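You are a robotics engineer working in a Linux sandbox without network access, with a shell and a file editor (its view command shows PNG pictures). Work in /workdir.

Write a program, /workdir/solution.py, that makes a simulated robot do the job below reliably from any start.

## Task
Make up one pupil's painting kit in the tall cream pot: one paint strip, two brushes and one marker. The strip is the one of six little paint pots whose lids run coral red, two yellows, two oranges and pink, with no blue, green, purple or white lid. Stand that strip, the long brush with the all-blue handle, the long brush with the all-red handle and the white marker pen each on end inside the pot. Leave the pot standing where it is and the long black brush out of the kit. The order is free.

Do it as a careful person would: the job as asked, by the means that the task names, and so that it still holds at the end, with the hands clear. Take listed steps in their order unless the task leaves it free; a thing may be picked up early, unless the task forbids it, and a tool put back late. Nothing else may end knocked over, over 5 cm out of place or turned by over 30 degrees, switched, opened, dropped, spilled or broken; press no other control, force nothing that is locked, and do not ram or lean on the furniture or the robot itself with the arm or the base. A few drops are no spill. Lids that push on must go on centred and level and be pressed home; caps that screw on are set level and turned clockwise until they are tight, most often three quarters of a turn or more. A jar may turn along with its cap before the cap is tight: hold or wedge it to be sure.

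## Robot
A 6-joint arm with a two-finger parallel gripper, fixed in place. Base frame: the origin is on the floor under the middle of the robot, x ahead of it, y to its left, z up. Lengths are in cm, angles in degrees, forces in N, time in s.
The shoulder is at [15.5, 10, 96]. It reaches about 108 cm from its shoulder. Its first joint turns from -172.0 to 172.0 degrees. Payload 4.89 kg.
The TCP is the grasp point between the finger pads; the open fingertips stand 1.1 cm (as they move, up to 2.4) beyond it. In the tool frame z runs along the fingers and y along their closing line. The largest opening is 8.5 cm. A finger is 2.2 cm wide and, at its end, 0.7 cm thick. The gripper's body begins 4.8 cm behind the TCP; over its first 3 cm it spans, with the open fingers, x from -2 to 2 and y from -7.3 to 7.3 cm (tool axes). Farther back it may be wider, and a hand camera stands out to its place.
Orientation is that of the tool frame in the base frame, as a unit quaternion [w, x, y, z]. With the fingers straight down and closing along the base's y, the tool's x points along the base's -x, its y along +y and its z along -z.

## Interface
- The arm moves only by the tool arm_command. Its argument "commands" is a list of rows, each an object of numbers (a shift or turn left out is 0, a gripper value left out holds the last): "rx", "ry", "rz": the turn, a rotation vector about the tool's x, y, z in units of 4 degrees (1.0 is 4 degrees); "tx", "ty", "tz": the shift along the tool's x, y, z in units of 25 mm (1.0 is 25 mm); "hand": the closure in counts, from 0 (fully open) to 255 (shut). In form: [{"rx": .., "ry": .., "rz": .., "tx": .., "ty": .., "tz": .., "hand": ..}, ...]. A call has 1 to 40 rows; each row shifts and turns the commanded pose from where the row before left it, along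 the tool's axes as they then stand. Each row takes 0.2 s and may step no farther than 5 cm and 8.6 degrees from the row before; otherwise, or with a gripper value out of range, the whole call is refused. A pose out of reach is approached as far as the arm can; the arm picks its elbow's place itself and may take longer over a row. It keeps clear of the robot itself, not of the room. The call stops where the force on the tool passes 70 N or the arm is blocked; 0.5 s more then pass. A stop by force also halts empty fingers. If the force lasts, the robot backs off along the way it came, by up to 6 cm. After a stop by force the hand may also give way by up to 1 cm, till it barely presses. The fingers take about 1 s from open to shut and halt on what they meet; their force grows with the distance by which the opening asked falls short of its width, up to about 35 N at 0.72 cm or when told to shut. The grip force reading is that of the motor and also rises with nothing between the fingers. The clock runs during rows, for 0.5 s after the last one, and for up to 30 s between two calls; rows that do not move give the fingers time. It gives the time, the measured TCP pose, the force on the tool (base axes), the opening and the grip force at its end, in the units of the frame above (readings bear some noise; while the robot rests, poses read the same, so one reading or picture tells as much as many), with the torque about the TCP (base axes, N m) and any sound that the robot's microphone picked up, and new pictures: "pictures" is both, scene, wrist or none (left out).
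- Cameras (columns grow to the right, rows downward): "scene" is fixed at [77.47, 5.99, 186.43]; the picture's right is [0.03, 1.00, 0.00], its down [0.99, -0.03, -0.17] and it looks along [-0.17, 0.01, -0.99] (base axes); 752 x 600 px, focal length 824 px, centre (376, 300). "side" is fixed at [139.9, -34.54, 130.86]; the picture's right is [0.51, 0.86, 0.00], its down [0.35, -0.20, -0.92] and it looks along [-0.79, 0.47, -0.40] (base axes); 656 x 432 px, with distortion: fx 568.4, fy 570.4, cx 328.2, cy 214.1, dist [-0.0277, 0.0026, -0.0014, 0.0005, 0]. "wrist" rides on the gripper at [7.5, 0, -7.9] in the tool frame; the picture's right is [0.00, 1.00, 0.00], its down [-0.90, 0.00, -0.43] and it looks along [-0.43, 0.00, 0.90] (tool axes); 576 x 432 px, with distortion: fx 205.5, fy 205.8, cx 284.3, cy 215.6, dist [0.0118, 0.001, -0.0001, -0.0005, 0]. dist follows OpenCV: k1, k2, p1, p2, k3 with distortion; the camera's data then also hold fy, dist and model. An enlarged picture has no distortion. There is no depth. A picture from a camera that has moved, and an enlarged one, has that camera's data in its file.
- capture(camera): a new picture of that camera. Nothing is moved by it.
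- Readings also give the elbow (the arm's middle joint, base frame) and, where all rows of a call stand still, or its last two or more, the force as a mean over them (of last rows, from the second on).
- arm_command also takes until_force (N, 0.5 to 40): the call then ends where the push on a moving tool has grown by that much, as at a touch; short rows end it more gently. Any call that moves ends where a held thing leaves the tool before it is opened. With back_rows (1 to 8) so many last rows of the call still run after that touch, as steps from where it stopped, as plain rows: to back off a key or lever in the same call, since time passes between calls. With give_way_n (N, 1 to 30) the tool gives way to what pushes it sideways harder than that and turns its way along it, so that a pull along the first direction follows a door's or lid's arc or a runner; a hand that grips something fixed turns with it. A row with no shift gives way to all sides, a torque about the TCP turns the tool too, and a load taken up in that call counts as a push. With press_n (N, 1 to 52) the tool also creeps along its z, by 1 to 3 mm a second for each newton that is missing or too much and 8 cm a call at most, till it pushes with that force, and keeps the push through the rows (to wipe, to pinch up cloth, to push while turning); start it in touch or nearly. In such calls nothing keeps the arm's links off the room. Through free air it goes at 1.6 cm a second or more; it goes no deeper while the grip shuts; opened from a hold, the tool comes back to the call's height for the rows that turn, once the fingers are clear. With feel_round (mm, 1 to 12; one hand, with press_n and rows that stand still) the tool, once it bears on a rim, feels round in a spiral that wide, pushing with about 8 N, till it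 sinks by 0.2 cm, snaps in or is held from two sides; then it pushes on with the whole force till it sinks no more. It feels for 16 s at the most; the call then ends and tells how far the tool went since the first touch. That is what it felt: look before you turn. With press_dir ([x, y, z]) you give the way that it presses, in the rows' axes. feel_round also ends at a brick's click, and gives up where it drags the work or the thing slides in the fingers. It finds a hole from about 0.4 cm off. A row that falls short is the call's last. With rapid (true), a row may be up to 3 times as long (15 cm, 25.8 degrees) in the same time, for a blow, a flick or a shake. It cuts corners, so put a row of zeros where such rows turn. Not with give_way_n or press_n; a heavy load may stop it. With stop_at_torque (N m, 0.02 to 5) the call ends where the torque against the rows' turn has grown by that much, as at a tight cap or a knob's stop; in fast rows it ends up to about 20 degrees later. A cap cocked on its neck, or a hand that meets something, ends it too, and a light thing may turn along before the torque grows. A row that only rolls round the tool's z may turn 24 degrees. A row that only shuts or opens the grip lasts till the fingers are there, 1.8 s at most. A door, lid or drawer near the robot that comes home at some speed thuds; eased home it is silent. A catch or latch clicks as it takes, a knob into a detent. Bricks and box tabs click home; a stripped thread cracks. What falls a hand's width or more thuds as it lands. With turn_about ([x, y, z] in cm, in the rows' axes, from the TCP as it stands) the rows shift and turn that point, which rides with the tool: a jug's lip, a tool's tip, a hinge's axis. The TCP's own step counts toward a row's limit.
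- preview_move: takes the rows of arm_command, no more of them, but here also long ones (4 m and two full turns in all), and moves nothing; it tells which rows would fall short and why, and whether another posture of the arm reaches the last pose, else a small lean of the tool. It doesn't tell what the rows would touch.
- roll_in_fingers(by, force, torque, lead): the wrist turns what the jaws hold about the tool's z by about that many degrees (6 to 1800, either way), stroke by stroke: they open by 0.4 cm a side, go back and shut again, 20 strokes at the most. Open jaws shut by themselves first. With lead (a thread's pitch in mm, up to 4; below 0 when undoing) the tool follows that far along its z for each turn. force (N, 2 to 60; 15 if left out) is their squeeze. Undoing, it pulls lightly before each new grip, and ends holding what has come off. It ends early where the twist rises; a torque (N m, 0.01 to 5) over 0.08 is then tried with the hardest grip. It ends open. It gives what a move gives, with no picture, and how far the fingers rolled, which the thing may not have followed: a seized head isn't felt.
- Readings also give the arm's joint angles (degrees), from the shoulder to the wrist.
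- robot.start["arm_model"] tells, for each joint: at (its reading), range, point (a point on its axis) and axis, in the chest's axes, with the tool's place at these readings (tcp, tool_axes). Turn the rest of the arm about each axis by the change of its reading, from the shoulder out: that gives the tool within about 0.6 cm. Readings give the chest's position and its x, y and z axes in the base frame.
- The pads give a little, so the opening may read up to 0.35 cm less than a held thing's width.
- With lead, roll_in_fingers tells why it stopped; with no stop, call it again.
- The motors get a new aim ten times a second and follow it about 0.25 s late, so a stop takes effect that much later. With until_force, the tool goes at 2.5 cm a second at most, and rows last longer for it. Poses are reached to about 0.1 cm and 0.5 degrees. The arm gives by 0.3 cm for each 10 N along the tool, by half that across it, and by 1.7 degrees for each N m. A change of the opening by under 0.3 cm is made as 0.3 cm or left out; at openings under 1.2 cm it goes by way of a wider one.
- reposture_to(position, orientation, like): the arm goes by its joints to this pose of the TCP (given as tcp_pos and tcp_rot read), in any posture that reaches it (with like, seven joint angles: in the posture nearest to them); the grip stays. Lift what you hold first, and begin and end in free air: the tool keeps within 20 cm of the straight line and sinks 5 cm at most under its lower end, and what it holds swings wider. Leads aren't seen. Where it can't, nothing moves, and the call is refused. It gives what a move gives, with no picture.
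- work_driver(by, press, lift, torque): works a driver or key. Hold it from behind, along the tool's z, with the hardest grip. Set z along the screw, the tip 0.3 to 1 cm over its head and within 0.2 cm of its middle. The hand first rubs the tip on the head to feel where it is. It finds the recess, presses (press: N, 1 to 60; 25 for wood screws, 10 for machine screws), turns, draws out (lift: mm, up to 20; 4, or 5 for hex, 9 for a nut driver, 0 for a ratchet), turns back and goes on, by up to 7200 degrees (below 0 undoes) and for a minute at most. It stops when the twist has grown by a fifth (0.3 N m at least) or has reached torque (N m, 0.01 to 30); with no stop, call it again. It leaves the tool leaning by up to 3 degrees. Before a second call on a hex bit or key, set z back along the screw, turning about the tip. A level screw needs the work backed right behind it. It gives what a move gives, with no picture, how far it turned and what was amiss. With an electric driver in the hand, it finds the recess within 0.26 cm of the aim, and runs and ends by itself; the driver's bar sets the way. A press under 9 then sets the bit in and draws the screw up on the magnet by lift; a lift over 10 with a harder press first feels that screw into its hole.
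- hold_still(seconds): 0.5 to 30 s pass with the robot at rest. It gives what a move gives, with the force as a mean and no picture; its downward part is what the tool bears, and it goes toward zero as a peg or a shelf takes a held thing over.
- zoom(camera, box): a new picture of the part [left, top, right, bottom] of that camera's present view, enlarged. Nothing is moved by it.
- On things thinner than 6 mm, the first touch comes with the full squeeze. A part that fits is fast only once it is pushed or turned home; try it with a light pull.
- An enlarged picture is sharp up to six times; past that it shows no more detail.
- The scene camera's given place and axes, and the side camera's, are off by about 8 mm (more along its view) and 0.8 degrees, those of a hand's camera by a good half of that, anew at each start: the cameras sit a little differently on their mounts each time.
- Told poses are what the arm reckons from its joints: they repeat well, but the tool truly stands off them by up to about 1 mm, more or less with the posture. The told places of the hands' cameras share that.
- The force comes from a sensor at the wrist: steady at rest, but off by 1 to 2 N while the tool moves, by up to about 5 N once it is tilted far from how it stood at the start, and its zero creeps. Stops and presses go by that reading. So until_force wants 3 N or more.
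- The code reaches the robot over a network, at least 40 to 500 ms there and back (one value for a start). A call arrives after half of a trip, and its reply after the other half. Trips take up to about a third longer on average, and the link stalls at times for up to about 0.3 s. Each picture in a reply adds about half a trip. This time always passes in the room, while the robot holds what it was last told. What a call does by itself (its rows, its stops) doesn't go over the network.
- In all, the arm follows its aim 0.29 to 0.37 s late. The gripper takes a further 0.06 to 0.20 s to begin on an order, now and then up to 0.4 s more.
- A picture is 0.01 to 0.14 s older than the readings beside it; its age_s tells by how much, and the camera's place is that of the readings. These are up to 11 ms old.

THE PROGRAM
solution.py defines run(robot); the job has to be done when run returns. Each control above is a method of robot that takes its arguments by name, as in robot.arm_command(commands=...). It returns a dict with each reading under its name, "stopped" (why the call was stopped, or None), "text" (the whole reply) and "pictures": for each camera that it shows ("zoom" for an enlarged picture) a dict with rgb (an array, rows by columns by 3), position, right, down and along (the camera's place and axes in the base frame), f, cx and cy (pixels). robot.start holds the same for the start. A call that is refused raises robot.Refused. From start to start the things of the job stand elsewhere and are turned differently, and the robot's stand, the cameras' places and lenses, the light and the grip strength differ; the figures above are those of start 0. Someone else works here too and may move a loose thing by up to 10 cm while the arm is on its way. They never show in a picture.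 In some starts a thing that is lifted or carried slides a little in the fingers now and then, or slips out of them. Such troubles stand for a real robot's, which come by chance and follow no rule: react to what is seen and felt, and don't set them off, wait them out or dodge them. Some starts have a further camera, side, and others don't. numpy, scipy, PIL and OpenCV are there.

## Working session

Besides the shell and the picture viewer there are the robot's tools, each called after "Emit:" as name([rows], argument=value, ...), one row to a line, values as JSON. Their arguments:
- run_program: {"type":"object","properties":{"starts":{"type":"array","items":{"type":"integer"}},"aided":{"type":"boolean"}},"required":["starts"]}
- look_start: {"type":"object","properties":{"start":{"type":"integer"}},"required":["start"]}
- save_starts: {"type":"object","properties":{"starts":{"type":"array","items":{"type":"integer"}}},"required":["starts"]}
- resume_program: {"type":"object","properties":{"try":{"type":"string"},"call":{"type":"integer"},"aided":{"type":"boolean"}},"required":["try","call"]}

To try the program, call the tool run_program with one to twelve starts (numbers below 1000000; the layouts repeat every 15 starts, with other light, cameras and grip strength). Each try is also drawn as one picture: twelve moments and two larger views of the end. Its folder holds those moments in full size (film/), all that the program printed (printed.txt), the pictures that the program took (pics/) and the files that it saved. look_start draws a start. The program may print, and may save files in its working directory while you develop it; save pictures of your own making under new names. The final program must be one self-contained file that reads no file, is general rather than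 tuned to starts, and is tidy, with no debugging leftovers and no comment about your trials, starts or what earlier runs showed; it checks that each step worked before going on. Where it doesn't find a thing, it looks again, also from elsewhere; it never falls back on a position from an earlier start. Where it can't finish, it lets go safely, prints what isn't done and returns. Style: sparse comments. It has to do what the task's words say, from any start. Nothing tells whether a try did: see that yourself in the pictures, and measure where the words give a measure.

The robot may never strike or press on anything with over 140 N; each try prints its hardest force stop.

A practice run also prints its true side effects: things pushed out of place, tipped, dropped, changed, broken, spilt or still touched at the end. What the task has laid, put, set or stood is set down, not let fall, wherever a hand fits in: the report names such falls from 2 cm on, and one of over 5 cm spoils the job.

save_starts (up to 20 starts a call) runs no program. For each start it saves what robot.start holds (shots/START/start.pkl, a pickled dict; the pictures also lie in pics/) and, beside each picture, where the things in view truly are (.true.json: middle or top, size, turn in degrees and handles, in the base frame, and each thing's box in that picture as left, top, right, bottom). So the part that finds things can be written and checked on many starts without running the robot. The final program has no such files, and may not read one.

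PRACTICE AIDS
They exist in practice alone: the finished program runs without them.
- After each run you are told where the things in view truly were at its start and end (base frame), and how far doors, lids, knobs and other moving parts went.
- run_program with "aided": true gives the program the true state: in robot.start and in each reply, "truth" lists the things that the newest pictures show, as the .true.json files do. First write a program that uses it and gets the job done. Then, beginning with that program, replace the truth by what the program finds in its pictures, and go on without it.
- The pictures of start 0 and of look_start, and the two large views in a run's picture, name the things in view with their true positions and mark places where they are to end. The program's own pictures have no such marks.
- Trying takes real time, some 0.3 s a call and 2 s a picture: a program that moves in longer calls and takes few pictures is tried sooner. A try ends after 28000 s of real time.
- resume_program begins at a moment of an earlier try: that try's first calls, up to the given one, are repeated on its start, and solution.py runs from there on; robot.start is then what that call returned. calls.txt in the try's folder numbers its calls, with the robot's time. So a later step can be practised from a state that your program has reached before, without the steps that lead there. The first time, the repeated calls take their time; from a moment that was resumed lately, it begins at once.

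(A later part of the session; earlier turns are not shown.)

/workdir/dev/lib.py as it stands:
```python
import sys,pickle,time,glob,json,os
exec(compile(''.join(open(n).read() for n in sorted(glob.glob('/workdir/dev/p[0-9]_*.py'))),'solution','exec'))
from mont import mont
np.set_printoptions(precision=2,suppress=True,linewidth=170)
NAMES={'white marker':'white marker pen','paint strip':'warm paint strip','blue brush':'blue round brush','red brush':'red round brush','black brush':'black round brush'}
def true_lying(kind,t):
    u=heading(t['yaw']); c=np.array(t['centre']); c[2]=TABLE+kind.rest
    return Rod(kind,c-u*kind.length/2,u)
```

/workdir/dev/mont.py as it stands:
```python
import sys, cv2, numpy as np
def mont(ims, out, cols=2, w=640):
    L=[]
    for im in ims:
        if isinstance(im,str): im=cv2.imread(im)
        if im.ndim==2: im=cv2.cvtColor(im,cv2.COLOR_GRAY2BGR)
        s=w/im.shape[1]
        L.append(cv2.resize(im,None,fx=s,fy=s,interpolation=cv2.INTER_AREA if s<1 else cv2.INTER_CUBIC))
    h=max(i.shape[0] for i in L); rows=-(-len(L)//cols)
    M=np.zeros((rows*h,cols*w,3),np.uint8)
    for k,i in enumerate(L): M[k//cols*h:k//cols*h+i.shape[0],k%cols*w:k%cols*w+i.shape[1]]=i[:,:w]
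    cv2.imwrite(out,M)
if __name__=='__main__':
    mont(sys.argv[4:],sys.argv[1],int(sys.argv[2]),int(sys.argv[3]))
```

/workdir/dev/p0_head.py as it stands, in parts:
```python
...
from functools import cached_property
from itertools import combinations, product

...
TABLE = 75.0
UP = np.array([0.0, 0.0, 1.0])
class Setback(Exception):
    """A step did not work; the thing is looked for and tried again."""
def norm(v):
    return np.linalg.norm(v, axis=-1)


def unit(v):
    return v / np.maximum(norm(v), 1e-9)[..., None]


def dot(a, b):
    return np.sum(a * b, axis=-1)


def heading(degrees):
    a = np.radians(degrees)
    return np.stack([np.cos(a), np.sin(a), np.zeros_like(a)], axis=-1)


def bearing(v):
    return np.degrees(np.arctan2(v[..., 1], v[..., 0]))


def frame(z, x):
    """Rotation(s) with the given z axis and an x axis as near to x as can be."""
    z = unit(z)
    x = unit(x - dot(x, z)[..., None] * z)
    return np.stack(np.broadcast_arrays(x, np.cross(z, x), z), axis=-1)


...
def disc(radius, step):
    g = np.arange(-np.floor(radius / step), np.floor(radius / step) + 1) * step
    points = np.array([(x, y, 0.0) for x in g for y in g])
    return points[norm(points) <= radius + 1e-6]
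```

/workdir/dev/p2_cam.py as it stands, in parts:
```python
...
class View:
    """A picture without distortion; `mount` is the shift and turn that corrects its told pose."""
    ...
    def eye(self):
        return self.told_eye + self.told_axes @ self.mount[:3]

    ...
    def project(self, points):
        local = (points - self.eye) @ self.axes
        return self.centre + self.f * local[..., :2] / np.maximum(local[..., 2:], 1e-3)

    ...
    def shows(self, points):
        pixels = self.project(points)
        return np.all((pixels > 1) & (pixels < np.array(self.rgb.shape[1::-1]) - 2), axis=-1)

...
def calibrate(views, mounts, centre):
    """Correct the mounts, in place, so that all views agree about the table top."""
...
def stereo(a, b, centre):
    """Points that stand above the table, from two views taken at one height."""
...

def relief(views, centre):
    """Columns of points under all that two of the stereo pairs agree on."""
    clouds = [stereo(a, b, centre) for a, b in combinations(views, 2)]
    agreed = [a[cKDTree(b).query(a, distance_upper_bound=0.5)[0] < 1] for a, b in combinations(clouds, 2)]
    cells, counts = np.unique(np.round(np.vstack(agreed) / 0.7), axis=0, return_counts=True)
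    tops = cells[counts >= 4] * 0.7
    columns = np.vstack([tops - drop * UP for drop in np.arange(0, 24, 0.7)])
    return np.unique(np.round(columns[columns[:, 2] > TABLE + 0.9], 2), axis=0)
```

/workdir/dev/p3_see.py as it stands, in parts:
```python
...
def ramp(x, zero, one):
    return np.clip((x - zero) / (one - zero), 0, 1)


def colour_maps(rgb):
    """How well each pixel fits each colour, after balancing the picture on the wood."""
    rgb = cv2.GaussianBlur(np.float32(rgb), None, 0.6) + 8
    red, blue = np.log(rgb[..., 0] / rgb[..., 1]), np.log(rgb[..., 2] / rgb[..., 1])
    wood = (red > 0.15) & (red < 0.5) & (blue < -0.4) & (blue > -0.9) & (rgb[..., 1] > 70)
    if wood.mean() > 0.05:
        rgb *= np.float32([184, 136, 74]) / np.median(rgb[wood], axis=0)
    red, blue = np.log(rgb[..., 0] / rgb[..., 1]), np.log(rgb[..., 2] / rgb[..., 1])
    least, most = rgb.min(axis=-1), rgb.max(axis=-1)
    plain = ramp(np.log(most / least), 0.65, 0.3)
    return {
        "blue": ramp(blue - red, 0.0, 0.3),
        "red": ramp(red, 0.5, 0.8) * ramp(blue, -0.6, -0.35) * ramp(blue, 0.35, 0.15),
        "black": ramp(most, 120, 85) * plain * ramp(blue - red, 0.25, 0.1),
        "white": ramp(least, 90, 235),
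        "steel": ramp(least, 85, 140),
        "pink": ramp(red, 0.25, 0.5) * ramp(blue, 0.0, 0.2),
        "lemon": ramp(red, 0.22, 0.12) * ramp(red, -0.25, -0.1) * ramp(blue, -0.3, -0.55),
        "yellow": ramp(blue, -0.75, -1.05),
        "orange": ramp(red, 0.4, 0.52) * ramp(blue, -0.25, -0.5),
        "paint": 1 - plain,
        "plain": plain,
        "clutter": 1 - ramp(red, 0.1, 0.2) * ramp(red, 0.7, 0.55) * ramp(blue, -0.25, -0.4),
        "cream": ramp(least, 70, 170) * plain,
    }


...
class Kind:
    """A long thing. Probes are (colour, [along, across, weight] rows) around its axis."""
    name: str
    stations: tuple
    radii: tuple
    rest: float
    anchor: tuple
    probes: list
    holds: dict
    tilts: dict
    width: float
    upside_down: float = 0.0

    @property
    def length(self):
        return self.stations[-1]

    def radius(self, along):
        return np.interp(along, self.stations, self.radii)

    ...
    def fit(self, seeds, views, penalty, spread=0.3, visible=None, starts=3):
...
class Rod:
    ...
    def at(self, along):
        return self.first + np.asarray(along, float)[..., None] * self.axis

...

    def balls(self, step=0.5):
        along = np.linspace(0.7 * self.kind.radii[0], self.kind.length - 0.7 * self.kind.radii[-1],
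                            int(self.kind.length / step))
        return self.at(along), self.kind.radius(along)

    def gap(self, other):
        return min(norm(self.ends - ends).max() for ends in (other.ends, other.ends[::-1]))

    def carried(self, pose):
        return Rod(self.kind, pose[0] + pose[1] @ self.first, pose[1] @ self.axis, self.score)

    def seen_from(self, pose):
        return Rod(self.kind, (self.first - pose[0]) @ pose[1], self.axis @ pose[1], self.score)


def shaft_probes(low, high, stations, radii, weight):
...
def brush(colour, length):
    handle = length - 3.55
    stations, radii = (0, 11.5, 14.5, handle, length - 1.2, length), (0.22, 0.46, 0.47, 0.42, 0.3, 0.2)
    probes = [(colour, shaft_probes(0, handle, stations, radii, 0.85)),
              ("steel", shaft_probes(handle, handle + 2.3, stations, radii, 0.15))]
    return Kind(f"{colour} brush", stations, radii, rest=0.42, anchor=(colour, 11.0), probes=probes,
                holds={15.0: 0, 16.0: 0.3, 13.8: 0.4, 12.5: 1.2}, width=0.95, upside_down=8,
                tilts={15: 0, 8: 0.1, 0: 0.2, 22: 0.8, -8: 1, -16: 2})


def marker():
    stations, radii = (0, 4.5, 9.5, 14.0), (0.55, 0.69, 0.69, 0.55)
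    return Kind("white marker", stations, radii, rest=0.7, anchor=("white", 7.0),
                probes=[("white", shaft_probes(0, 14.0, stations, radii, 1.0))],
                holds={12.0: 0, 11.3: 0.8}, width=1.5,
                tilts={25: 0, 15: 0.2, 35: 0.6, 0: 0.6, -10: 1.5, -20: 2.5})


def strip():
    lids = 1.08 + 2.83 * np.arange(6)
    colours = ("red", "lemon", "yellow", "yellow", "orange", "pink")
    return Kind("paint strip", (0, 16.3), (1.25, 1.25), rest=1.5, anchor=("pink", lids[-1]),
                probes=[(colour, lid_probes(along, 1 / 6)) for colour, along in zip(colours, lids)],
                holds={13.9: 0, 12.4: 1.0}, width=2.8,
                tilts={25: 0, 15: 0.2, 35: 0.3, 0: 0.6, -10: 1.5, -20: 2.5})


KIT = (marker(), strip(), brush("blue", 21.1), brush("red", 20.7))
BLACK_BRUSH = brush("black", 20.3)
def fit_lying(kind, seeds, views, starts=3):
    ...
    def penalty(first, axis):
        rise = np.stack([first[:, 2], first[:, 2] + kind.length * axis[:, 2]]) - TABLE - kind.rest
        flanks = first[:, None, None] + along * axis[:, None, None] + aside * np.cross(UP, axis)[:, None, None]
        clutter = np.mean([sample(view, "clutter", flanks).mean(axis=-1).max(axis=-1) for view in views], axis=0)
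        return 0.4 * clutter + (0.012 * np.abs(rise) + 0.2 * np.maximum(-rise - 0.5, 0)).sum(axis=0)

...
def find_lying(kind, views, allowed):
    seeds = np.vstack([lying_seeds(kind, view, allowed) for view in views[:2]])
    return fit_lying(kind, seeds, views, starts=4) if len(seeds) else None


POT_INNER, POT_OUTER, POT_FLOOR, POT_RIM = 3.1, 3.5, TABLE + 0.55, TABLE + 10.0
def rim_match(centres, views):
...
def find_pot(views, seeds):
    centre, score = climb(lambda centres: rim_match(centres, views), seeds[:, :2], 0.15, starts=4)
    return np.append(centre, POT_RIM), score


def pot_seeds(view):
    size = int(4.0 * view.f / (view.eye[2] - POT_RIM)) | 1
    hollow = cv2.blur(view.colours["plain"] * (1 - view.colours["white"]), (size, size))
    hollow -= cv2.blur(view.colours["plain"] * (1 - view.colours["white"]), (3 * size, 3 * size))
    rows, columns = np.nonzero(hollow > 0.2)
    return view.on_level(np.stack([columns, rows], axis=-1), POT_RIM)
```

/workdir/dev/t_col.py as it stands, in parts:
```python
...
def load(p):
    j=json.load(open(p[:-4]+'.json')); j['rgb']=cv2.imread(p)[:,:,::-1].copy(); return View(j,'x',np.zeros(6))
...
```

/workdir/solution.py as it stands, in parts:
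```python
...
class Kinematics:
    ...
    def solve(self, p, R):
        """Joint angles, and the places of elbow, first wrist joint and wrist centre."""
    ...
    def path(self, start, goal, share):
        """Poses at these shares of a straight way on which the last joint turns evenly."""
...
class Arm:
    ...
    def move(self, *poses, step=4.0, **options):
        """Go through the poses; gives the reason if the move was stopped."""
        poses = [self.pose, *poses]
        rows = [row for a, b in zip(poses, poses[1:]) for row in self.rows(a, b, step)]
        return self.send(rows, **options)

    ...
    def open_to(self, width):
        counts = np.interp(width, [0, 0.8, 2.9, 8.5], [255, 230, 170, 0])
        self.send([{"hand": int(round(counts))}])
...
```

```bash
cd /workdir; python3 - <<'EOF'
p='/workdir/dev/p3_see.py'; s=open(p).read()
s=s.replace('''"blue": ramp(blue - red, 0.0, 0.3),''','''"blue": ramp(blue - red, 0.0, 0.3) * ramp(blue - red, 1.1, 0.85),
        "azure": ramp(blue - red, 0.3, 0.7),''')
s=s.replace('''    return Kind("white marker", stations, radii, rest=0.7, anchor=("white", 7.0),
                probes=[("white", shaft_probes(0, 14.0, stations, radii, 1.0))],
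''','''    beside = np.array([(along, across, -0.03) for along in range(1, 14) for across in (-1.2, 1.2)])
    return Kind("white marker", stations, radii, rest=0.7, anchor=("white", 7.0), sure=0.45,
                probes=[("white", shaft_probes(0, 14.0, stations, radii, 1.0)), ("azure", beside)],
''')
s=s.replace("    anchor: tuple\n","    anchor: tuple\n    sure: float\n")
s=s.replace('''anchor=(colour, 11.0), probes=probes,''','''anchor=(colour, 11.0), sure=0.2, probes=probes,''')
s=s.replace('''anchor=("pink", lids[-1]),''','''anchor=("pink", lids[-1]), sure=0.25,''')
s=s.replace("    width: float\n","    widths: tuple\n").replace("width=0.95,","widths=(0.8, 1.1),").replace("width=1.5,","widths=(1.15, 1.6),").replace("width=2.8,","widths=(1.5, 2.9),")
s=s.replace("0.2 * np.maximum(-rise - 0.5, 0)","0.2 * np.maximum(-rise - 0.25, 0)")
s+='''

def jittered(rod, count, reach):
    rng = np.random.default_rng(0)
    scale = rng.uniform(0, 1, (count, 1)) ** 2 * reach
    return rod.ends.ravel() + scale * (np.tile(rng.normal(size=(count, 3)), 2) + 0.5 * rng.normal(size=(count, 6)))


def fit_near(rod, view):
    """The lying thing again, from close by; its heights stay as they were measured."""
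    def penalty(first, axis):
        heights = np.stack([first[:, 2], first[:, 2] + rod.kind.length * axis[:, 2]], axis=-1)
        return 0.3 * norm(heights - rod.ends[:, 2]) ** 2

    seeds = jittered(rod, 1500, 1.0)
    seeds[:, 2::3] = rod.ends[:, 2]
    return rod.kind.fit(seeds, [view], penalty, spread=0.15)


def fit_held(held, pose, views):
    """The thing between the pads, where it may have slid or swung; given in the tool's frame."""
    kind, before = held.kind, held.carried(pose)
    pad = np.array([0, 0, 1.2])
    rng = np.random.default_rng(0)
    scale = rng.uniform(0, 1, (3000, 1)) ** 2
    swing = Rotation.from_rotvec(scale * rng.normal(size=(3000, 3)) * [1, 25, 1], degrees=True)
    slide = scale * rng.normal(size=(3000, 3)) * [1.5, 0.1, 0.5]
    seeds = np.hstack([(swing.apply(end - pad) + pad + slide) @ pose[1].T + pose[0] for end in held.ends])

    def penalty(first, axis):
        moved = norm(first - before.first) + norm(first + kind.length * axis - before.ends[1])
        local = np.cross((first - pose[0]) @ pose[1] - pad, axis @ pose[1])
        return 0.015 * np.sqrt(moved + 0.1) + 0.1 * np.maximum(norm(local) - 1.5, 0) + 0.05 * norm(local[:, ::2]) ** 2

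    return kind.fit(seeds, views, penalty, spread=0.15).seen_from(pose)


def fit_standing(kind, views, pot, before=None):
    """The pose that best shows the thing in the pot."""
    def visible(view, points):
        depth = np.maximum(POT_RIM - points[..., 2:], 0)
        crossing = points + (view.eye - points) * depth / (view.eye[2] - points[..., 2:])
        return (depth[..., 0] == 0) | (norm((crossing - pot)[..., :2]) < POT_INNER - 0.1)

    def penalty(first, axis):
        foot = np.where(axis[:, 2:] > 0, first, first + kind.length * axis)
        slope = axis / np.where(np.abs(axis[:, 2:]) > 0.1, axis[:, 2:], 0.1)
        places = np.stack([foot, foot + slope * (POT_RIM - foot[:, 2:])])
        outside = np.maximum(norm((places - pot)[..., :2]) + 0.7 * kind.radii[0] - POT_INNER, 0).sum(axis=0)
        rise = foot[:, 2] - POT_FLOOR - 0.3 * kind.radii[0]
        return 0.3 * outside + 0.01 * np.abs(rise) + 0.2 * np.maximum(-rise - 0.2, 0)

    rng = np.random.default_rng(0)
    spots = pot + disc(POT_INNER - 0.7 * kind.radii[0], 0.1)
    feet, crossings = rng.choice(spots, 6000), rng.choice(spots, 6000)
    feet[:, 2] = POT_FLOOR + 6 * rng.uniform(0, 1, 6000) ** 6
    seeds = np.hstack([feet, feet + kind.length * unit(crossings - feet)])
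    if before is None:
        seeds[::2] = np.roll(seeds[::2], 3, axis=1)
    else:
        seeds = np.vstack([np.roll(seeds, 3 * (before.axis[2] < 0), axis=1), jittered(before, 500, 0.6)])
    return kind.fit(seeds, views, penalty, visible=visible, starts=4)
'''
s=s.replace('''    def balls(self, step=0.5):
        along = np.linspace(0.7 * self.kind.radii[0], self.kind.length - 0.7 * self.kind.radii[-1],
                            int(self.kind.length / step))
        return self.at(along), self.kind.radius(along)
''','''    def balls(self):
        along = np.linspace(0.5, self.kind.length - 0.5, int(self.kind.length))
        return np.column_stack([self.at(along), self.kind.radius(along)])

    def distance(self, points):
        inset = 0.7 * self.kind.radii[0]
        along = np.clip((points - self.first) @ self.axis, inset, self.kind.length - inset)
        return norm(points - self.at(along)) - self.kind.radius(along)
''')
open(p,'w').write(s)
p='/workdir/dev/p2_cam.py'; s=open(p).read()
a=s.index('def relief')
s=s[:a]+'''def relief(views, centre):
    """Raised places on which two of the stereo pairs agree."""
    clouds = [stereo(a, b, centre) for a, b in combinations(views, 2)]
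    agreed = [a[cKDTree(b).query(a, distance_upper_bound=0.5)[0] < 1] for a, b in combinations(clouds, 2)]
    cells, counts = np.unique(np.round(np.vstack(agreed) / 0.7), axis=0, return_counts=True)
    return cells[counts >= 4] * 0.7
'''
open(p,'w').write(s)
EOF
cat > dev/p4_plan.py <<'EOF'


# ---------------------------------------------------------------- planning

CAMERA = np.array([7.5, 0.0, -7.9])
FINGERTIP, PAD_HALF = 2.35, 1.1


def chain(a, b, radius):
    a, b = np.array(a, float), np.array(b, float)
    return [(*point, radius) for point in np.linspace(a, b, int(norm(b - a) / (1.2 * radius)) + 2)]


def hand_balls(opening):
    """Balls that cover the hand, in the tool's frame; the pads come first."""
    half, knuckle = opening / 2, 5.3 + 0.13 * opening
    corners = [np.array([x, y, 1]) for x, y in product((-1, 1), repeat=2)]
    pads = [ball for k in corners for ball in chain(k * [0.65, half + 0.4, 1.9], k * [0.65, half + 0.5, -1], 0.5)]
    rest = chain((0, 0, -10.5), (0, 0, -24), 4.4) + chain((0, -3, -7.5), (0, 3, -7.5), 2.2)
    rest += [(8.7, 0, -10, 2.4), (5.5, 0, -11.5, 1.6), (-4, 0, -10, 2.7)]
    for k in corners:
        rest += chain(k * [0.6, half + 2.2, -2.4], k * [0.6, knuckle, -7], 1.0)
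        rest += chain(k * [0.9, half + 1.0, -2.2], k * [0.9, 1.8, -6.5], 1.0)
    return np.array(pads), np.array(rest)


def shortfall(value, wanted):
    return np.maximum(1 - value / wanted, 0) ** 2


class World:
    """What is known to be on the table, and how far a pose of the arm keeps from it."""

    def __init__(self, kin):
        self.kin = kin
        self.pot = None
        self.inside, self.lying = {}, {}
        self.tops = np.zeros((0, 3))
        self.tree = cKDTree(self.tops)

    def map_clutter(self, views, centre):
        renewed = np.all([view.shows(self.tops) for view in views], axis=0)
        tops = np.vstack([self.tops[~renewed], relief(views, centre)])
        keep = norm((tops - self.pot)[:, :2]) > np.where(tops[:, 2] > POT_RIM - 1, 12, POT_OUTER + 1.5)
        for rod in self.lying.values():
            keep &= rod.distance(tops) > 1.3
        self.tops = tops[keep]
        columns = np.vstack([self.tops - drop * UP for drop in np.arange(0, 30, 0.7)])
        self.tree = cKDTree(np.unique(np.round(columns[columns[:, 2] > TABLE], 2), axis=0))

    def distance(self, points, ignore=None):
        gaps = np.minimum(self.tree.query(points, distance_upper_bound=10)[0] - 0.2, 10)
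        rods = [rod for rod in (*self.inside.values(), *self.lying.values()) if rod.kind is not ignore]
        for rod in rods:
            gaps = np.minimum(gaps, rod.distance(points))
        if self.pot is not None:
            aside = np.abs(norm((points - self.pot)[..., :2]) - (POT_INNER + POT_OUTER) / 2) - 0.2
            gaps = np.minimum(gaps, np.hypot(np.maximum(aside, 0), np.maximum(points[..., 2] - POT_RIM, 0)))
        return gaps

    def clearances(self, p, R, opening, held=None, ignore=None):
        """Free room round the pads, and round the rest of the arm with what it holds."""
        def placed(balls):
            return p[:, None] + balls[:, :3] @ R.transpose(0, 2, 1), balls[:, 3]

        pads, rest = hand_balls(opening)
        if held is not None:
            rest = np.vstack([rest, held.balls()])
        _, elbow, first, centre = self.kin.solve(p, R)
        side = np.cross(UP, unit((first - self.kin.base) * [1, 1, 0]))
        joints = [centre, first + self.kin.aside * side, first + self.kin.aside / 2 * side, first,
                  *(first + share * (elbow - first) for share in (0.2, 0.4, 0.6))]
        points, radii = placed(rest)
        points = np.concatenate([points, np.stack(joints, axis=1)], axis=1)
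        radii = np.concatenate([radii, np.full(len(joints), 6.5)])
        body = np.minimum(self.distance(points, ignore), points[..., 2] - TABLE) - radii
        points, radii = placed(pads)
        return (self.distance(points, ignore) - radii).min(axis=-1), body.min(axis=-1)

    def within_reach(self, p, R):
        inward = unit((self.kin.base - p) * [1, 1, 0])
        tries = p + np.arange(0, 40)[:, None] * inward
        return tries[np.argmax(self.kin.slack(tries, np.broadcast_to(R, (40, 3, 3))) > 4)], R

    def route(self, start, goal, opening, held=None):
        """Poses to go through: straight if that is clear, otherwise over the top."""
        def room(poses):
            p, R = map(np.concatenate, zip(*(self.kin.path(a, b, np.linspace(0, 1, 25))
                                             for a, b in zip(poses, poses[1:]))))
            slack = self.kin.slack(p, R)
            gaps = np.minimum(*self.clearances(p, R, opening, held))
            if slack.min() < min(0, slack[0], slack[-1]) - 1:
                return -np.inf
            ends = np.minimum(gaps[0] + 0.2 * norm(p - p[0]), gaps[-1] + 0.2 * norm(p - p[-1]))
            return (gaps - np.minimum(ends, 3.5)).min()

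        top = max(start[0][2], goal[0][2])
        ways = [[start, goal]]
        for height in top + np.arange(0, 25, 6):
            up, over = (self.within_reach(np.append(p[:2], height), R) for p, R in (start, goal))
            plumb = frame(-UP, -heading(bearing(up[0] + over[0] - 2 * self.kin.base)))
            ways += [[start, over, goal], [start, up, goal], [start, up, over, goal],
                     [start, up, self.within_reach((up[0] + over[0]) / 2, plumb), over, goal]]
        rooms = []
        for way in ways:
            rooms.append(room(way))
            if rooms[-1] > -0.3:
                break
        if max(rooms) < -2.5:
            raise Setback("there is no clear way")
        return ways[int(np.argmax(rooms))][1:]


@dataclass
class Grip:
    """`foot` is +1 if the thing's first end goes down into the pot; `camera` is +1 if it faces that end."""
    foot: int
    hold: float
    tilt: float
    camera: int

    def pose(self, rod):
        kind = rod.kind
        spot = rod.at(self.hold if self.foot > 0 else kind.length - self.hold)
        down_end = unit(-self.foot * rod.axis * [1, 1, 0])
        tilt = np.radians(self.tilt)
        R = frame(np.sin(tilt) * down_end - np.cos(tilt) * UP, self.camera * down_end)
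        ground = spot[2] - kind.rest if spot[2] > TABLE + kind.rest + 0.5 else TABLE
        p = spot - (FINGERTIP - 0.4) * R[:, 2] + 0.9 * np.sin(tilt) * down_end
        p[2] = ground + FINGERTIP * np.cos(tilt) + PAD_HALF * abs(np.sin(tilt))
        return p, R


def open_width(kind):
    return kind.widths[1] + 1.3


def grips(world, rod):
    """Ways to take the lying thing, as (cost, grip), cheapest first."""
    kind = rod.kind
    options = [Grip(*values) for values in product((1, -1), kind.holds, kind.tilts, (1, -1))]
    options = [grip for grip in options if grip.tilt * grip.camera > -10]
    p, R = map(np.array, zip(*(grip.pose(rod) for grip in options)))
    slack = np.minimum(world.kin.slack(p - 0.4 * UP, R), world.kin.slack(p + 5 * UP, R))
    pads, body = np.min([world.clearances(p + rise * UP, R, open_width(kind), ignore=kind)
                         for rise in (0, 2.5, 5, 8, 12)], axis=0)
    costs = 8 * shortfall(pads, 0.7) + 10 * shortfall(body, 2.0) + shortfall(slack, 8)
    costs += [kind.holds[grip.hold] + kind.tilts[grip.tilt] + (grip.camera < 0) * 1.5
              + (grip.foot < 0) * kind.upside_down for grip in options]
    fine = (slack > 0) & (pads > -0.3) & (body > 0.2)
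    return [(costs[i], options[i]) for i in np.argsort(costs) if fine[i]]


def lanes(world, kind, failed):
    """Straight ways down to the pot's floor past what stands in it, as costs, feet and upward axes."""
    along = np.arange(0.4, 24, 0.8)
    radii = np.maximum.accumulate(kind.radius(along))
    feet = world.pot + disc(POT_INNER - radii[0] - 0.35, 0.3) + (POT_FLOOR - POT_RIM) * UP
    mouths = world.pot + disc(POT_INNER - radii[-1] - 0.35, 0.3)
    feet, mouths = np.repeat(feet, len(mouths), axis=0), np.tile(mouths, (len(feet), 1))
    axes = unit(mouths - feet)
    points = feet[:, None] + along[:, None] * axes[:, None]
    free = np.full(len(feet), 5.0)
    for rod in world.inside.values():
        free = np.minimum(free, (rod.distance(points) - radii).min(axis=-1))
    floor_gap = POT_INNER - radii[0] - norm((feet - world.pot)[:, :2])
    rim_gap = POT_INNER - radii[-1] / axes[:, 2] - norm((mouths - world.pot)[:, :2])
    outward = np.degrees(dot(axes, unit(mouths - world.pot)))
    costs = 2.5 * shortfall(free, 1.0) + 4 * shortfall(np.minimum(floor_gap, rim_gap), 0.6)
    costs += 0.3 * rim_gap + 0.5 * shortfall(outward, 9) + 0.02 * np.degrees(np.arccos(axes[:, 2]))
    ways = np.hstack([feet, mouths])
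    for foot, axis in failed:
        costs += 2 * shortfall(norm(ways - np.append(foot, foot + axis * (POT_RIM - foot[2]) / axis[2])), 2.5)
    chosen, left = [], costs.copy()
    while len(chosen) < 16 and left.min() < costs.min() + 2.5:
        chosen.append(np.argmin(left))
        left[norm(ways - ways[chosen[-1]]) < 1.0] = np.inf
    return costs[chosen], feet[chosen], axes[chosen]


@dataclass
class Placing:
    cost: float
    pose: tuple
    foot: np.ndarray
    axis: np.ndarray

    def raised(self, by):
        return self.pose[0] + by * self.axis, self.pose[1]


APPROACH, WITHDRAW = 14.0, 5.0


def foot_of(held, grip):
    return held.ends[0 if grip.foot > 0 else 1]


def placing(world, held, grip, ways, near):
    """The best lane and side of the hand for standing the held thing in the pot, or None."""
    turns = np.arange(0, 360, 15.0)
    costs, feet, axes = (np.repeat(values, len(turns), axis=0) for values in ways)
    R = frame(axes, heading(np.resize(turns, len(axes)))) @ frame(grip.foot * held.axis, UP).T
    p = feet - R @ foot_of(held, grip)
    slack = np.min([world.kin.slack(p + shift, R) for shift in (0, APPROACH * axes, -WITHDRAW * R[..., 2])], axis=0)
    fine = slack > 0
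    if not fine.any():
        return None
    costs, feet, axes, p, R, slack = (values[fine] for values in (costs, feet, axes, p, R, slack))
    shifts = [rise * axes for rise in (0, 2, 4.5, 8)] + [-back * R[..., 2] for back in (2, WITHDRAW)]
    pads, body = np.min([world.clearances(p + shift, R, open_width(held.kind), ignore=held.kind)
                         for shift in shifts], axis=0)
    swing = np.abs(world.kin.solve(p, R)[0] - world.kin.solve(*near)[0])[:, 3:].sum(axis=-1)
    costs = costs + 3 * shortfall(pads, 1.0) + 6 * shortfall(body, 2.0) + shortfall(slack, 15) + swing / 400
    costs[body < 0] = np.inf
    best = np.argmin(costs)
    return Placing(costs[best], (p[best], R[best]), feet[best], axes[best]) if body[best] >= 0 else None


def choose_grip(world, rod, avoided):
    """The grip that is best for both taking the thing and standing it in the pot."""
    ways = lanes(world, rod.kind, [])
    best, least = None, np.inf
    for cost, grip in sorted(((cost + 1.5 * avoided.count(grip), grip) for cost, grip in grips(world, rod)),
                             key=lambda option: option[0]):
        if cost + ways[0].min() + 0.5 >= least:
            break
        pose = grip.pose(rod)
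        plan = placing(world, rod.seen_from(pose), grip, ways, pose)
        if plan and cost + plan.cost < least:
            best, least = grip, cost + plan.cost
    if best is None:
        raise Setback("no grip on it is within reach and clear of the other things")
    return best
EOF
cat > dev/p5_job.py <<'EOF'


# ---------------------------------------------------------------- the job

SURVEY_BOX, CLOSE_BOX = (104, 0, 464, 240), (134, 0, 434, 330)
ATTEMPTS = 5


class Job:
    def __init__(self, robot):
        self.robot = robot
        self.arm = Arm(robot)
        self.world = World(self.arm.kin)
        self.mounts = {"wrist": np.zeros(6), "scene": np.zeros(6)}
        self.scene = View(robot.start["pictures"]["scene"], "scene", self.mounts["scene"])
        self.held = None
        self.taken_at = None
        self.avoided = {kind: [] for kind in KIT}

    # looking

    def zoom(self, camera, box):
        reply = self.robot.zoom(camera=camera, box=[int(edge) for edge in box])
        return View(reply["pictures"]["zoom"], camera, self.mounts[camera])

    def scene_view(self, centre=None, half=0):
        size = np.array(self.scene.rgb.shape[1::-1])
        if centre is None:
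            return self.zoom("scene", (0, 0, *size))
        reach = np.minimum(half * self.scene.f / norm(centre - self.scene.eye), size / 2)
        middle = np.clip(self.scene.project(centre), reach, size - reach)
        return self.zoom("scene", (*(middle - reach), *(middle + reach)))

    def travel(self, goal, step=4.0):
        way = self.world.route(self.arm.pose, goal, self.arm.width, self.held)
        self.check(self.arm.move(*way, step=step))

    def check(self, stopped):
        if self.held and self.arm.width < 0.5 * self.held.kind.widths[0]:
            self.held = None
            raise Setback("it slipped out of the fingers")
        if stopped:
            raise Setback(f"the arm {stopped}")

    def viewpoint(self, target, aside=0.0, height=45.0, roll=0.0):
        """A pose whose hand camera looks at the target from above, or from as near to that as it reaches."""
        target = np.append(target[:2], TABLE)
        out = unit((target - self.arm.kin.base) * [1, 1, 0])
        eyes = target + aside * np.cross(UP, out) + height * UP - np.arange(-2, 60)[:, None] * out
        R = frame(target - eyes, -heading(bearing(out) + roll)) @ Rotation.from_euler("y", 6, degrees=True).as_matrix()
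        p = eyes - R @ CAMERA
        best = np.argmax(self.arm.kin.slack(p, R) > 8)
        return p[best], R[best]

    def survey(self, target):
        """Three views from the corners of a small level triangle."""
        p, R = self.viewpoint(target)
        out = bearing(p - self.arm.kin.base)
        views = []
        for shift in (0 * UP, 5.5 * heading(out + 150), 5.5 * heading(out - 150)):
            self.travel((p + shift, R))
            views.append(self.zoom("wrist", SURVEY_BOX))
        return views

    def search_views(self):
        """Ever more ways of looking at the table: the scene camera with the arm out of its way, then the hand's."""
        yield self.scene_view()
        height, width = self.scene.rgb.shape[:2]
        for side in (55, -55):
            self.travel(self.viewpoint(self.arm.kin.base + 50 * heading(side)))
            yield self.scene_view()
            for left, top in product((0, 0.42 * width), (0, 0.42 * height)):
                yield self.zoom("scene", (left, top, left + 0.58 * width, top + 0.58 * height))
        for reach, sides in ((50, range(-70, 71, 35)), (82, range(75, -76, -25))):
            for side in sides:
                self.travel(self.viewpoint(self.arm.kin.base + reach * heading(side)))
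                yield self.zoom("wrist", SURVEY_BOX)

    def on_table(self, points):
        return ((norm((points - self.arm.kin.base)[..., :2]) < 108)
                & (norm((points - self.world.pot)[..., :2]) > POT_OUTER))

    def pot_views(self, centre):
        views = self.survey(centre)
        for side in (1, -1):
            self.travel(self.viewpoint(centre, aside=13 * side, height=41, roll=-75 * side))
            views.append(self.zoom("wrist", SURVEY_BOX))
        return views

    def guess_pot(self):
        for view in self.search_views():
            seeds = pot_seeds(view)
            if len(seeds):
                centre, score = find_pot([view], seeds)
                if score > 0.45:
                    yield centre

    def set_up(self):
        """Find the pot, and correct both cameras by the grain of the table round it."""
        for guess in self.guess_pot():
            views = self.pot_views(guess)
            self.travel(self.viewpoint(guess, aside=-30))
            calibrate([views[0], *views[2:], self.scene_view(guess, 40)], self.mounts, guess)
            centre, score = find_pot(views, guess + disc(14, 0.25))
            if score > 0.5:
                self.world.pot = centre
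                self.world.map_clutter(views[:3], centre)
                return
        raise Setback("the pot was not found")

    def inspect(self, kind):
        """Look into the pot and note what stands in it, and how."""
        world = self.world
        for guess in chained([world.pot], self.guess_pot()):
            views = self.pot_views(guess)
            centre, score = find_pot(views, guess + disc(14, 0.25))
            if score > 0.4:
                break
        else:
            raise Setback("the pot was not found")
        world.pot = centre
        for other in {*world.inside, kind}:
            rod = fit_standing(other, views, centre, world.inside.pop(other, None))
            if rod.score > other.sure * 0.5:
                world.inside[other] = rod
                world.lying.pop(other, None)
        world.map_clutter(views[:3], centre)

    def locate(self, kind):
        """Find the thing on the table, and measure it and its surroundings from above."""
        def guesses():
            if kind in self.world.lying:
                yield self.world.lying.pop(kind)
            for view in self.search_views():
                rod = find_lying(kind, [view], self.on_table)
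                if rod and rod.score > 0.6 * kind.sure:
                    yield rod

        wrong = []
        for guess in guesses():
            if any(guess.gap(other) < 2 for other in wrong):
                continue
            rod = guess
            for _ in range(3):
                centre = rod.middle
                views = self.survey(centre)
                rod = find_lying(kind, views, self.on_table)
                if not rod or rod.score < 0.6 * kind.sure or norm(rod.middle - centre) < 7:
                    break
            if rod and rod.score > kind.sure:
                self.world.lying = {kind: rod}
                for other in (*KIT, BLACK_BRUSH):
                    if other is not kind and other not in self.world.inside:
                        near = find_lying(other, views, lambda points: norm(points - rod.middle) < 22)
                        if near and near.score > other.sure:
                            self.world.lying[other] = near
                self.world.map_clutter(views, centre)
                return rod
            wrong.append(guess)
        raise Setback("it was not found")

    # handling

    def still_there(self, rod):
        view = self.zoom("wrist", CLOSE_BOX)
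        now = fit_near(rod, view)
        share = view.shows(rod.balls()[:, :3]).mean()
        if now.score < 0.8 * share * rod.kind.sure or now.gap(rod) > 1.5:
            raise Setback("it no longer lies where it was seen")
        return now

    def pick(self, rod):
        kind, arm = rod.kind, self.arm
        grip = choose_grip(self.world, rod, self.avoided[kind])
        arm.open_to(open_width(kind))
        p, R = grip.pose(rod)
        self.travel(self.world.within_reach(p + 12 * UP, R))
        rod = self.still_there(rod)
        p, R = grip.pose(rod)
        self.check(arm.move((p + 5 * UP, R), (p + 2.5 * UP, R), step=2))
        rod = self.still_there(rod)
        p, R = grip.pose(rod)
        self.check(arm.move((p + 2.5 * UP, R)))
        touched = arm.move((p + 0.5 * UP, R), step=0.3, until_force=3)
        touched = touched or arm.move((p - 0.35 * UP, R), step=0.1, until_force=3)
        if touched and arm.pose[0][2] > p[2] + 0.35:
            self.avoided[kind].append(grip)
            raise Setback("a finger came down on something")
        height = arm.pose[0][2] if touched else p[2]
        arm.move((np.append(p[:2], height + 0.06 * kind.widths[1]), R))
        arm.open_to(0)
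        if not kind.widths[0] <= arm.width <= kind.widths[1]:
            self.avoided[kind].append(grip)
            arm.open_to(open_width(kind))
            raise Setback("the fingers did not close on it properly")
        self.taken_at = arm.pose
        held = rod.seen_from(arm.pose)
        self.held = Rod(kind, held.first * [1, 0, 1], unit(held.axis * [1, 0, 1]))
        del self.world.lying[kind]
        p, R = arm.pose
        self.check(arm.move((p + 4 * UP, R), self.world.within_reach(p + 12 * UP, R), step=2))
        return grip

    def look_before_placing(self):
        """Measure the held thing and the pot again; tells whether either has shifted."""
        world, pose = self.world, self.arm.pose
        views = [self.zoom("wrist", CLOSE_BOX), self.scene_view(world.pot + 6 * UP, 20)]
        held = fit_held(self.held, pose, views)
        shifted = held.score > 0.5 * held.kind.sure and held.gap(self.held) > 0.4
        if shifted:
            self.held = held
        centre, score = find_pot(views, world.pot + disc(12, 0.25))
        if score > 0.3 and norm(centre - world.pot) > 0.5:
            for rod in world.inside.values():
                rod.first = rod.first + centre - world.pot
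            world.pot, shifted = centre, True
        return shifted

    def stand(self, grip):
        arm, world, kind = self.arm, self.world, self.held.kind
        failed = []
        for _ in range(10):
            plan = placing(world, self.held, grip, lanes(world, kind, failed), arm.pose)
            if plan is None:
                raise Setback("it cannot be brought into the pot as it is held")
            self.travel(plan.raised(APPROACH), step=3)
            if self.look_before_placing():
                continue
            if not arm.move(plan.raised(2), step=0.35, until_force=3.5):
                arm.move(plan.raised(-0.8), step=0.15, until_force=3.5)
            self.check(None)
            short = (arm.pose[0] - plan.pose[0]) @ plan.axis
            if short < 0.8 + 0.25 * len(failed):
                self.check(arm.shift(0.1 * plan.axis))
                world.inside[kind] = self.held.carried(arm.pose)
                self.held = None
                arm.open_to(arm.width + 1.4)
                arm.shift(-WITHDRAW * arm.pose[1][:, 2], step=1)
                return
            failed.append((plan.foot, plan.axis))
            self.check(arm.move(plan.raised(APPROACH), step=1))
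        raise Setback("it did not get down to the pot's floor")

    def let_go(self):
        """Lay what is still held back where it was taken, and lift the hand clear."""
        arm = self.arm
        if self.held:
            p, R = self.taken_at
            try:
                self.travel(self.world.within_reach(p + 12 * UP, R), step=3)
                arm.move((p + 4 * UP, R), (p + 0.1 * UP, R), step=0.4, until_force=4)
            except Setback:
                arm.shift(-30 * UP, step=0.4, until_force=4)
            self.held = None
            arm.open_to(arm.width + 1.4)
        p, R = arm.pose
        if p[2] < TABLE + 12:
            arm.move((p + 4 * UP, R), self.world.within_reach(np.append(p[:2], TABLE + 15), R), step=2)

    def work(self):
        self.set_up()
        tries = dict.fromkeys(KIT, 0)
        while todo := [kind for kind in KIT if kind not in self.world.inside and tries[kind] < ATTEMPTS]:
            kind = todo[0]
            tries[kind] += 1
            self.taken_at = None
            try:
                self.stand(self.pick(self.locate(kind)))
            except Setback as setback:
                print(f"{kind.name}: {setback}")
                self.let_go()
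            if self.taken_at:
                self.inspect(kind)


def run(robot):
    job = Job(robot)
    try:
        job.work()
    except (Setback, robot.Refused) as trouble:
        print(f"stopping: {trouble}")
        job.let_go()
    missing = [kind.name for kind in KIT if kind not in job.world.inside]
    print("not done, not standing in the pot: " + ", ".join(missing) if missing else "the kit stands in the pot")
EOF
sed -i 's/^from itertools import combinations, product/from itertools import chain as chained, combinations, product/' dev/p0_head.py
cat > dev/log.py <<'EOF'


# ======== dev logging ========
import pickle, time, traceback
np.set_printoptions(precision=2, suppress=True, linewidth=200)
_N={'white marker':'white marker pen','paint strip':'warm paint strip','blue brush':'blue round brush','red brush':'red round brush','black brush':'black round brush'}
_L={'ev':[], 'T':{}, 'job':None, 'n':0}
def _pv(v): return dict(jpg=cv2.imencode('.png',v.rgb)[1],camera=v.camera,mount=v.mount.copy(),f=v.f,centre=v.centre,told_eye=v.told_eye,told_axes=v.told_axes)
def _pr(r): return None if r is None else (r.kind.name,r.first,r.axis,r.score)
def _say(*a):
    j=_L['job']; print(f"[{_L['n']} {j.arm.state['clock']:.0f}s]",*a)
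def _cmp(rod):
    t=_L['T'].get(_N[rod.kind.name])
    s=f"{rod.kind.name} mid {rod.middle} az {bearing(rod.axis*np.sign(rod.axis[2]+.2)):.0f} el {np.degrees(np.arcsin(abs(rod.axis[2]))):.0f} low {rod.ends[:,2].min():.1f} sc {rod.score:.2f}"
    if t: s+=f" | err {rod.middle-t['centre']} yaw {t['yaw']} tilt {t['tilt']} z {t['foot_top_z']}"
    return s
class _Rob:
    def __init__(s,r): s.r=r; s.start=r.start; s.Refused=r.Refused
    def __getattr__(s,n):
        def f(**kw):
            out=getattr(s.r,n)(**kw); _L['n']+=1
            if n=='zoom' and 'truth' in out: _L['T'].update({t['name']:t for t in out['truth']})
            if out.get('stopped'): _say('   stop:',out['stopped'][:60],out['tcp_pos'],out['ft_force'],out['width'])
            elif n=='arm_command' and list(kw['commands'][0])==['hand']: _say('   width',out['width'],out['tcp_pos'],out['ft_force'])
            if 'sound' in out.get('text','').lower(): _say('   ',[l for l in out['text'].split('\n') if 'sound' in l.lower()])
            return out
        return f
def _wrap(name,after):
    g=globals(); f=g[name]
    def w(*a,**k):
        t=time.process_time(); r=f(*a,**k); after(r,time.process_time()-t,*a,**k); return r
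    g[name]=w
def _ev(kind,**k): _L['ev'].append(dict(k,what=kind,n=_L['n'],truth=dict(_L['T'])))
_wrap('calibrate',lambda r,t,v,m,c:_say('calib',r[0],round(r[1],3),m['wrist'],m['scene'],f'{t:.0f}s'))
def _a(r,t,v,seeds):
    tp=_L['T'].get('brush pot'); _say('pot',r[0][:2],round(r[1],2),'err',r[0][:2]-tp['centre'][:2] if tp else '',[round(float(rim_match(r[0][None,:2],[x])[0]),2) for x in v])
_wrap('find_pot',_a)
def _a(r,t,kind,v,allowed):
    if r and (r.score>.1): _say('lying',v[0].camera,_cmp(r))
    if len(v)>1 and kind in KIT and r and r.score>.1: _ev('lying',views=[_pv(x) for x in v],rod=_pr(r))
_wrap('find_lying',_a)
def _a(r,t,rod,v): _say('near',_cmp(r),'gap',round(r.gap(rod),2)); _ev('near',views=[_pv(v)],rod=_pr(r),before=_pr(rod))
_wrap('fit_near',_a)
def _a(r,t,held,pose,v):
    _say('held',_cmp(r.carried(pose)),'gap',round(r.gap(held),2)); _say('  was',_cmp(held.carried(pose)))
    _ev('held',views=[_pv(x) for x in v],rod=_pr(r),before=_pr(held),pose=pose,pot=_L['job'].world.pot)
_wrap('fit_held',_a)
def _a(r,t,kind,v,pot,before=None):
    _say('stand',_cmp(r)); _ev('stand',views=[_pv(x) for x in v] if _L.get('lv') is not v else None,rod=_pr(r),before=_pr(before),pot=pot); _L['lv']=v
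_wrap('fit_standing',_a)
def _a(r,t,w,rod,av):
    p,R=r.pose(rod); _say('grip',r,'q',w.kin.solve(p,R)[0].round(),'clear',np.ravel(w.clearances(p[None],R[None],open_width(rod.kind),ignore=rod.kind)),f'{t:.0f}s')
_wrap('choose_grip',_a)
def _a(r,t,w,held,grip,ways,near):
    if _L['job'].held is not None and r:
        p,R=r.pose; free=min([(o.distance(r.foot+np.arange(0,20,.5)[:,None]*r.axis)-held.kind.radius(np.arange(0,20,.5))).min() for o in w.inside.values()]+[9])
        _say(f'place cost {r.cost:.2f} foot',(r.foot-w.pot)[:2],'axis',r.axis,'toolz',R[:,2],'q',w.kin.solve(p,R)[0].round(),'clear',np.ravel(w.clearances(p[None],R[None],open_width(held.kind))),f'free {free:.2f} z {p[2]:.2f}')
_wrap('placing',_a)
_init=Job.__init__
def _i(s,r): _init(s,r); _L['job']=s
Job.__init__=_i
_run=run
def run(robot):
    import builtins, io, sys
    out=sys.stdout; buf=io.StringIO(); sys.stdout=buf
    try: _run(_Rob(robot))
    except Exception: traceback.print_exc(file=buf)
    finally:
        sys.stdout=out
        open('log.txt','w').write(buf.getvalue()); pickle.dump(_L['ev'],open('ev.pkl','wb'))
        print('\n'.join(l[:150] for l in buf.getvalue().split('\n') if not l.startswith('['))[-700:], 'cpu',round(time.process_time()))
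EOF
cat > dev/build.sh <<'EOF'
cd /workdir; cat dev/p[0-9]_*.py > solution.py; [ "$1" = log ] && cat dev/log.py >> solution.py; python3 -m py_compile solution.py && wc -l solution.py
EOF
sh dev/build.sh log
cat > dev/t_hand.py <<'EOF'
from lib import *
ims=[]
for n,az in (('019',55),('024',-35)):
    p=f'runs/002_start0/pics/{n}_zoom'; j=json.load(open(p+'.json')); im=cv2.imread(p+'.png'); j['rgb']=im; v=View(j,'x',np.zeros(6))
    R=Rotation.from_euler('ZY',[az,180],degrees=True).as_matrix(); P=np.array([70,-10,95.])
    tip=v.project(P+R@[0,0,2.35]); off=np.array([318,371] if az==55 else [318,368])-tip; print(off)
    for b in np.vstack(hand_balls(1.8)):
        w=P+R@b[:3]; cv2.circle(im,np.int32(v.project(w)+off),int(b[3]*v.f/norm(w-v.eye)),(0,255,0),1)
    ims.append(im[:400,120:480])
mont(ims,'v/a.png',2,450)
EOF
python3 dev/t_hand.py
```

```text
1211 solution.py
[-24.32  -9.49]
[-24.32 -12.49]
```

View /workdir/v/a.png

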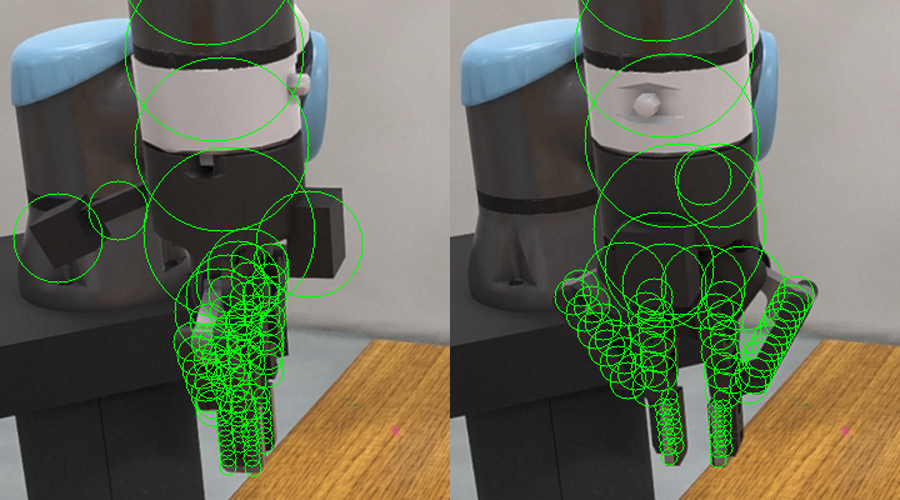

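```bash
cd /workdir; ls; ls dev runs; wc -l dev/*.py
```

```text
__pycache__
dev
mont.py
pics
runs
shots
solution.py
start0
v
dev:
build.sh
core0.py
lib.py
log.py
mont.py
p0_head.py
p1_arm.py
p2_cam.py
p3_see.py
p4_plan.py
p5_job.py
t_cal.py
t_col.py
t_hand.py
t_scene.py
t_wrist.py

runs:
002_start0
003_start0
004_start0
005_start2
005_start4
005_start6
005_start8
   65 dev/core0.py
    8 dev/lib.py
   71 dev/log.py
   14 dev/mont.py
   58 dev/p0_head.py
  111 dev/p1_arm.py
  120 dev/p2_cam.py
  333 dev/p3_see.py
  234 dev/p4_plan.py
  284 dev/p5_job.py
   27 dev/t_cal.py
   37 dev/t_col.py
   10 dev/t_hand.py
   14 dev/t_scene.py
   13 dev/t_wrist.py
 1399 total
```

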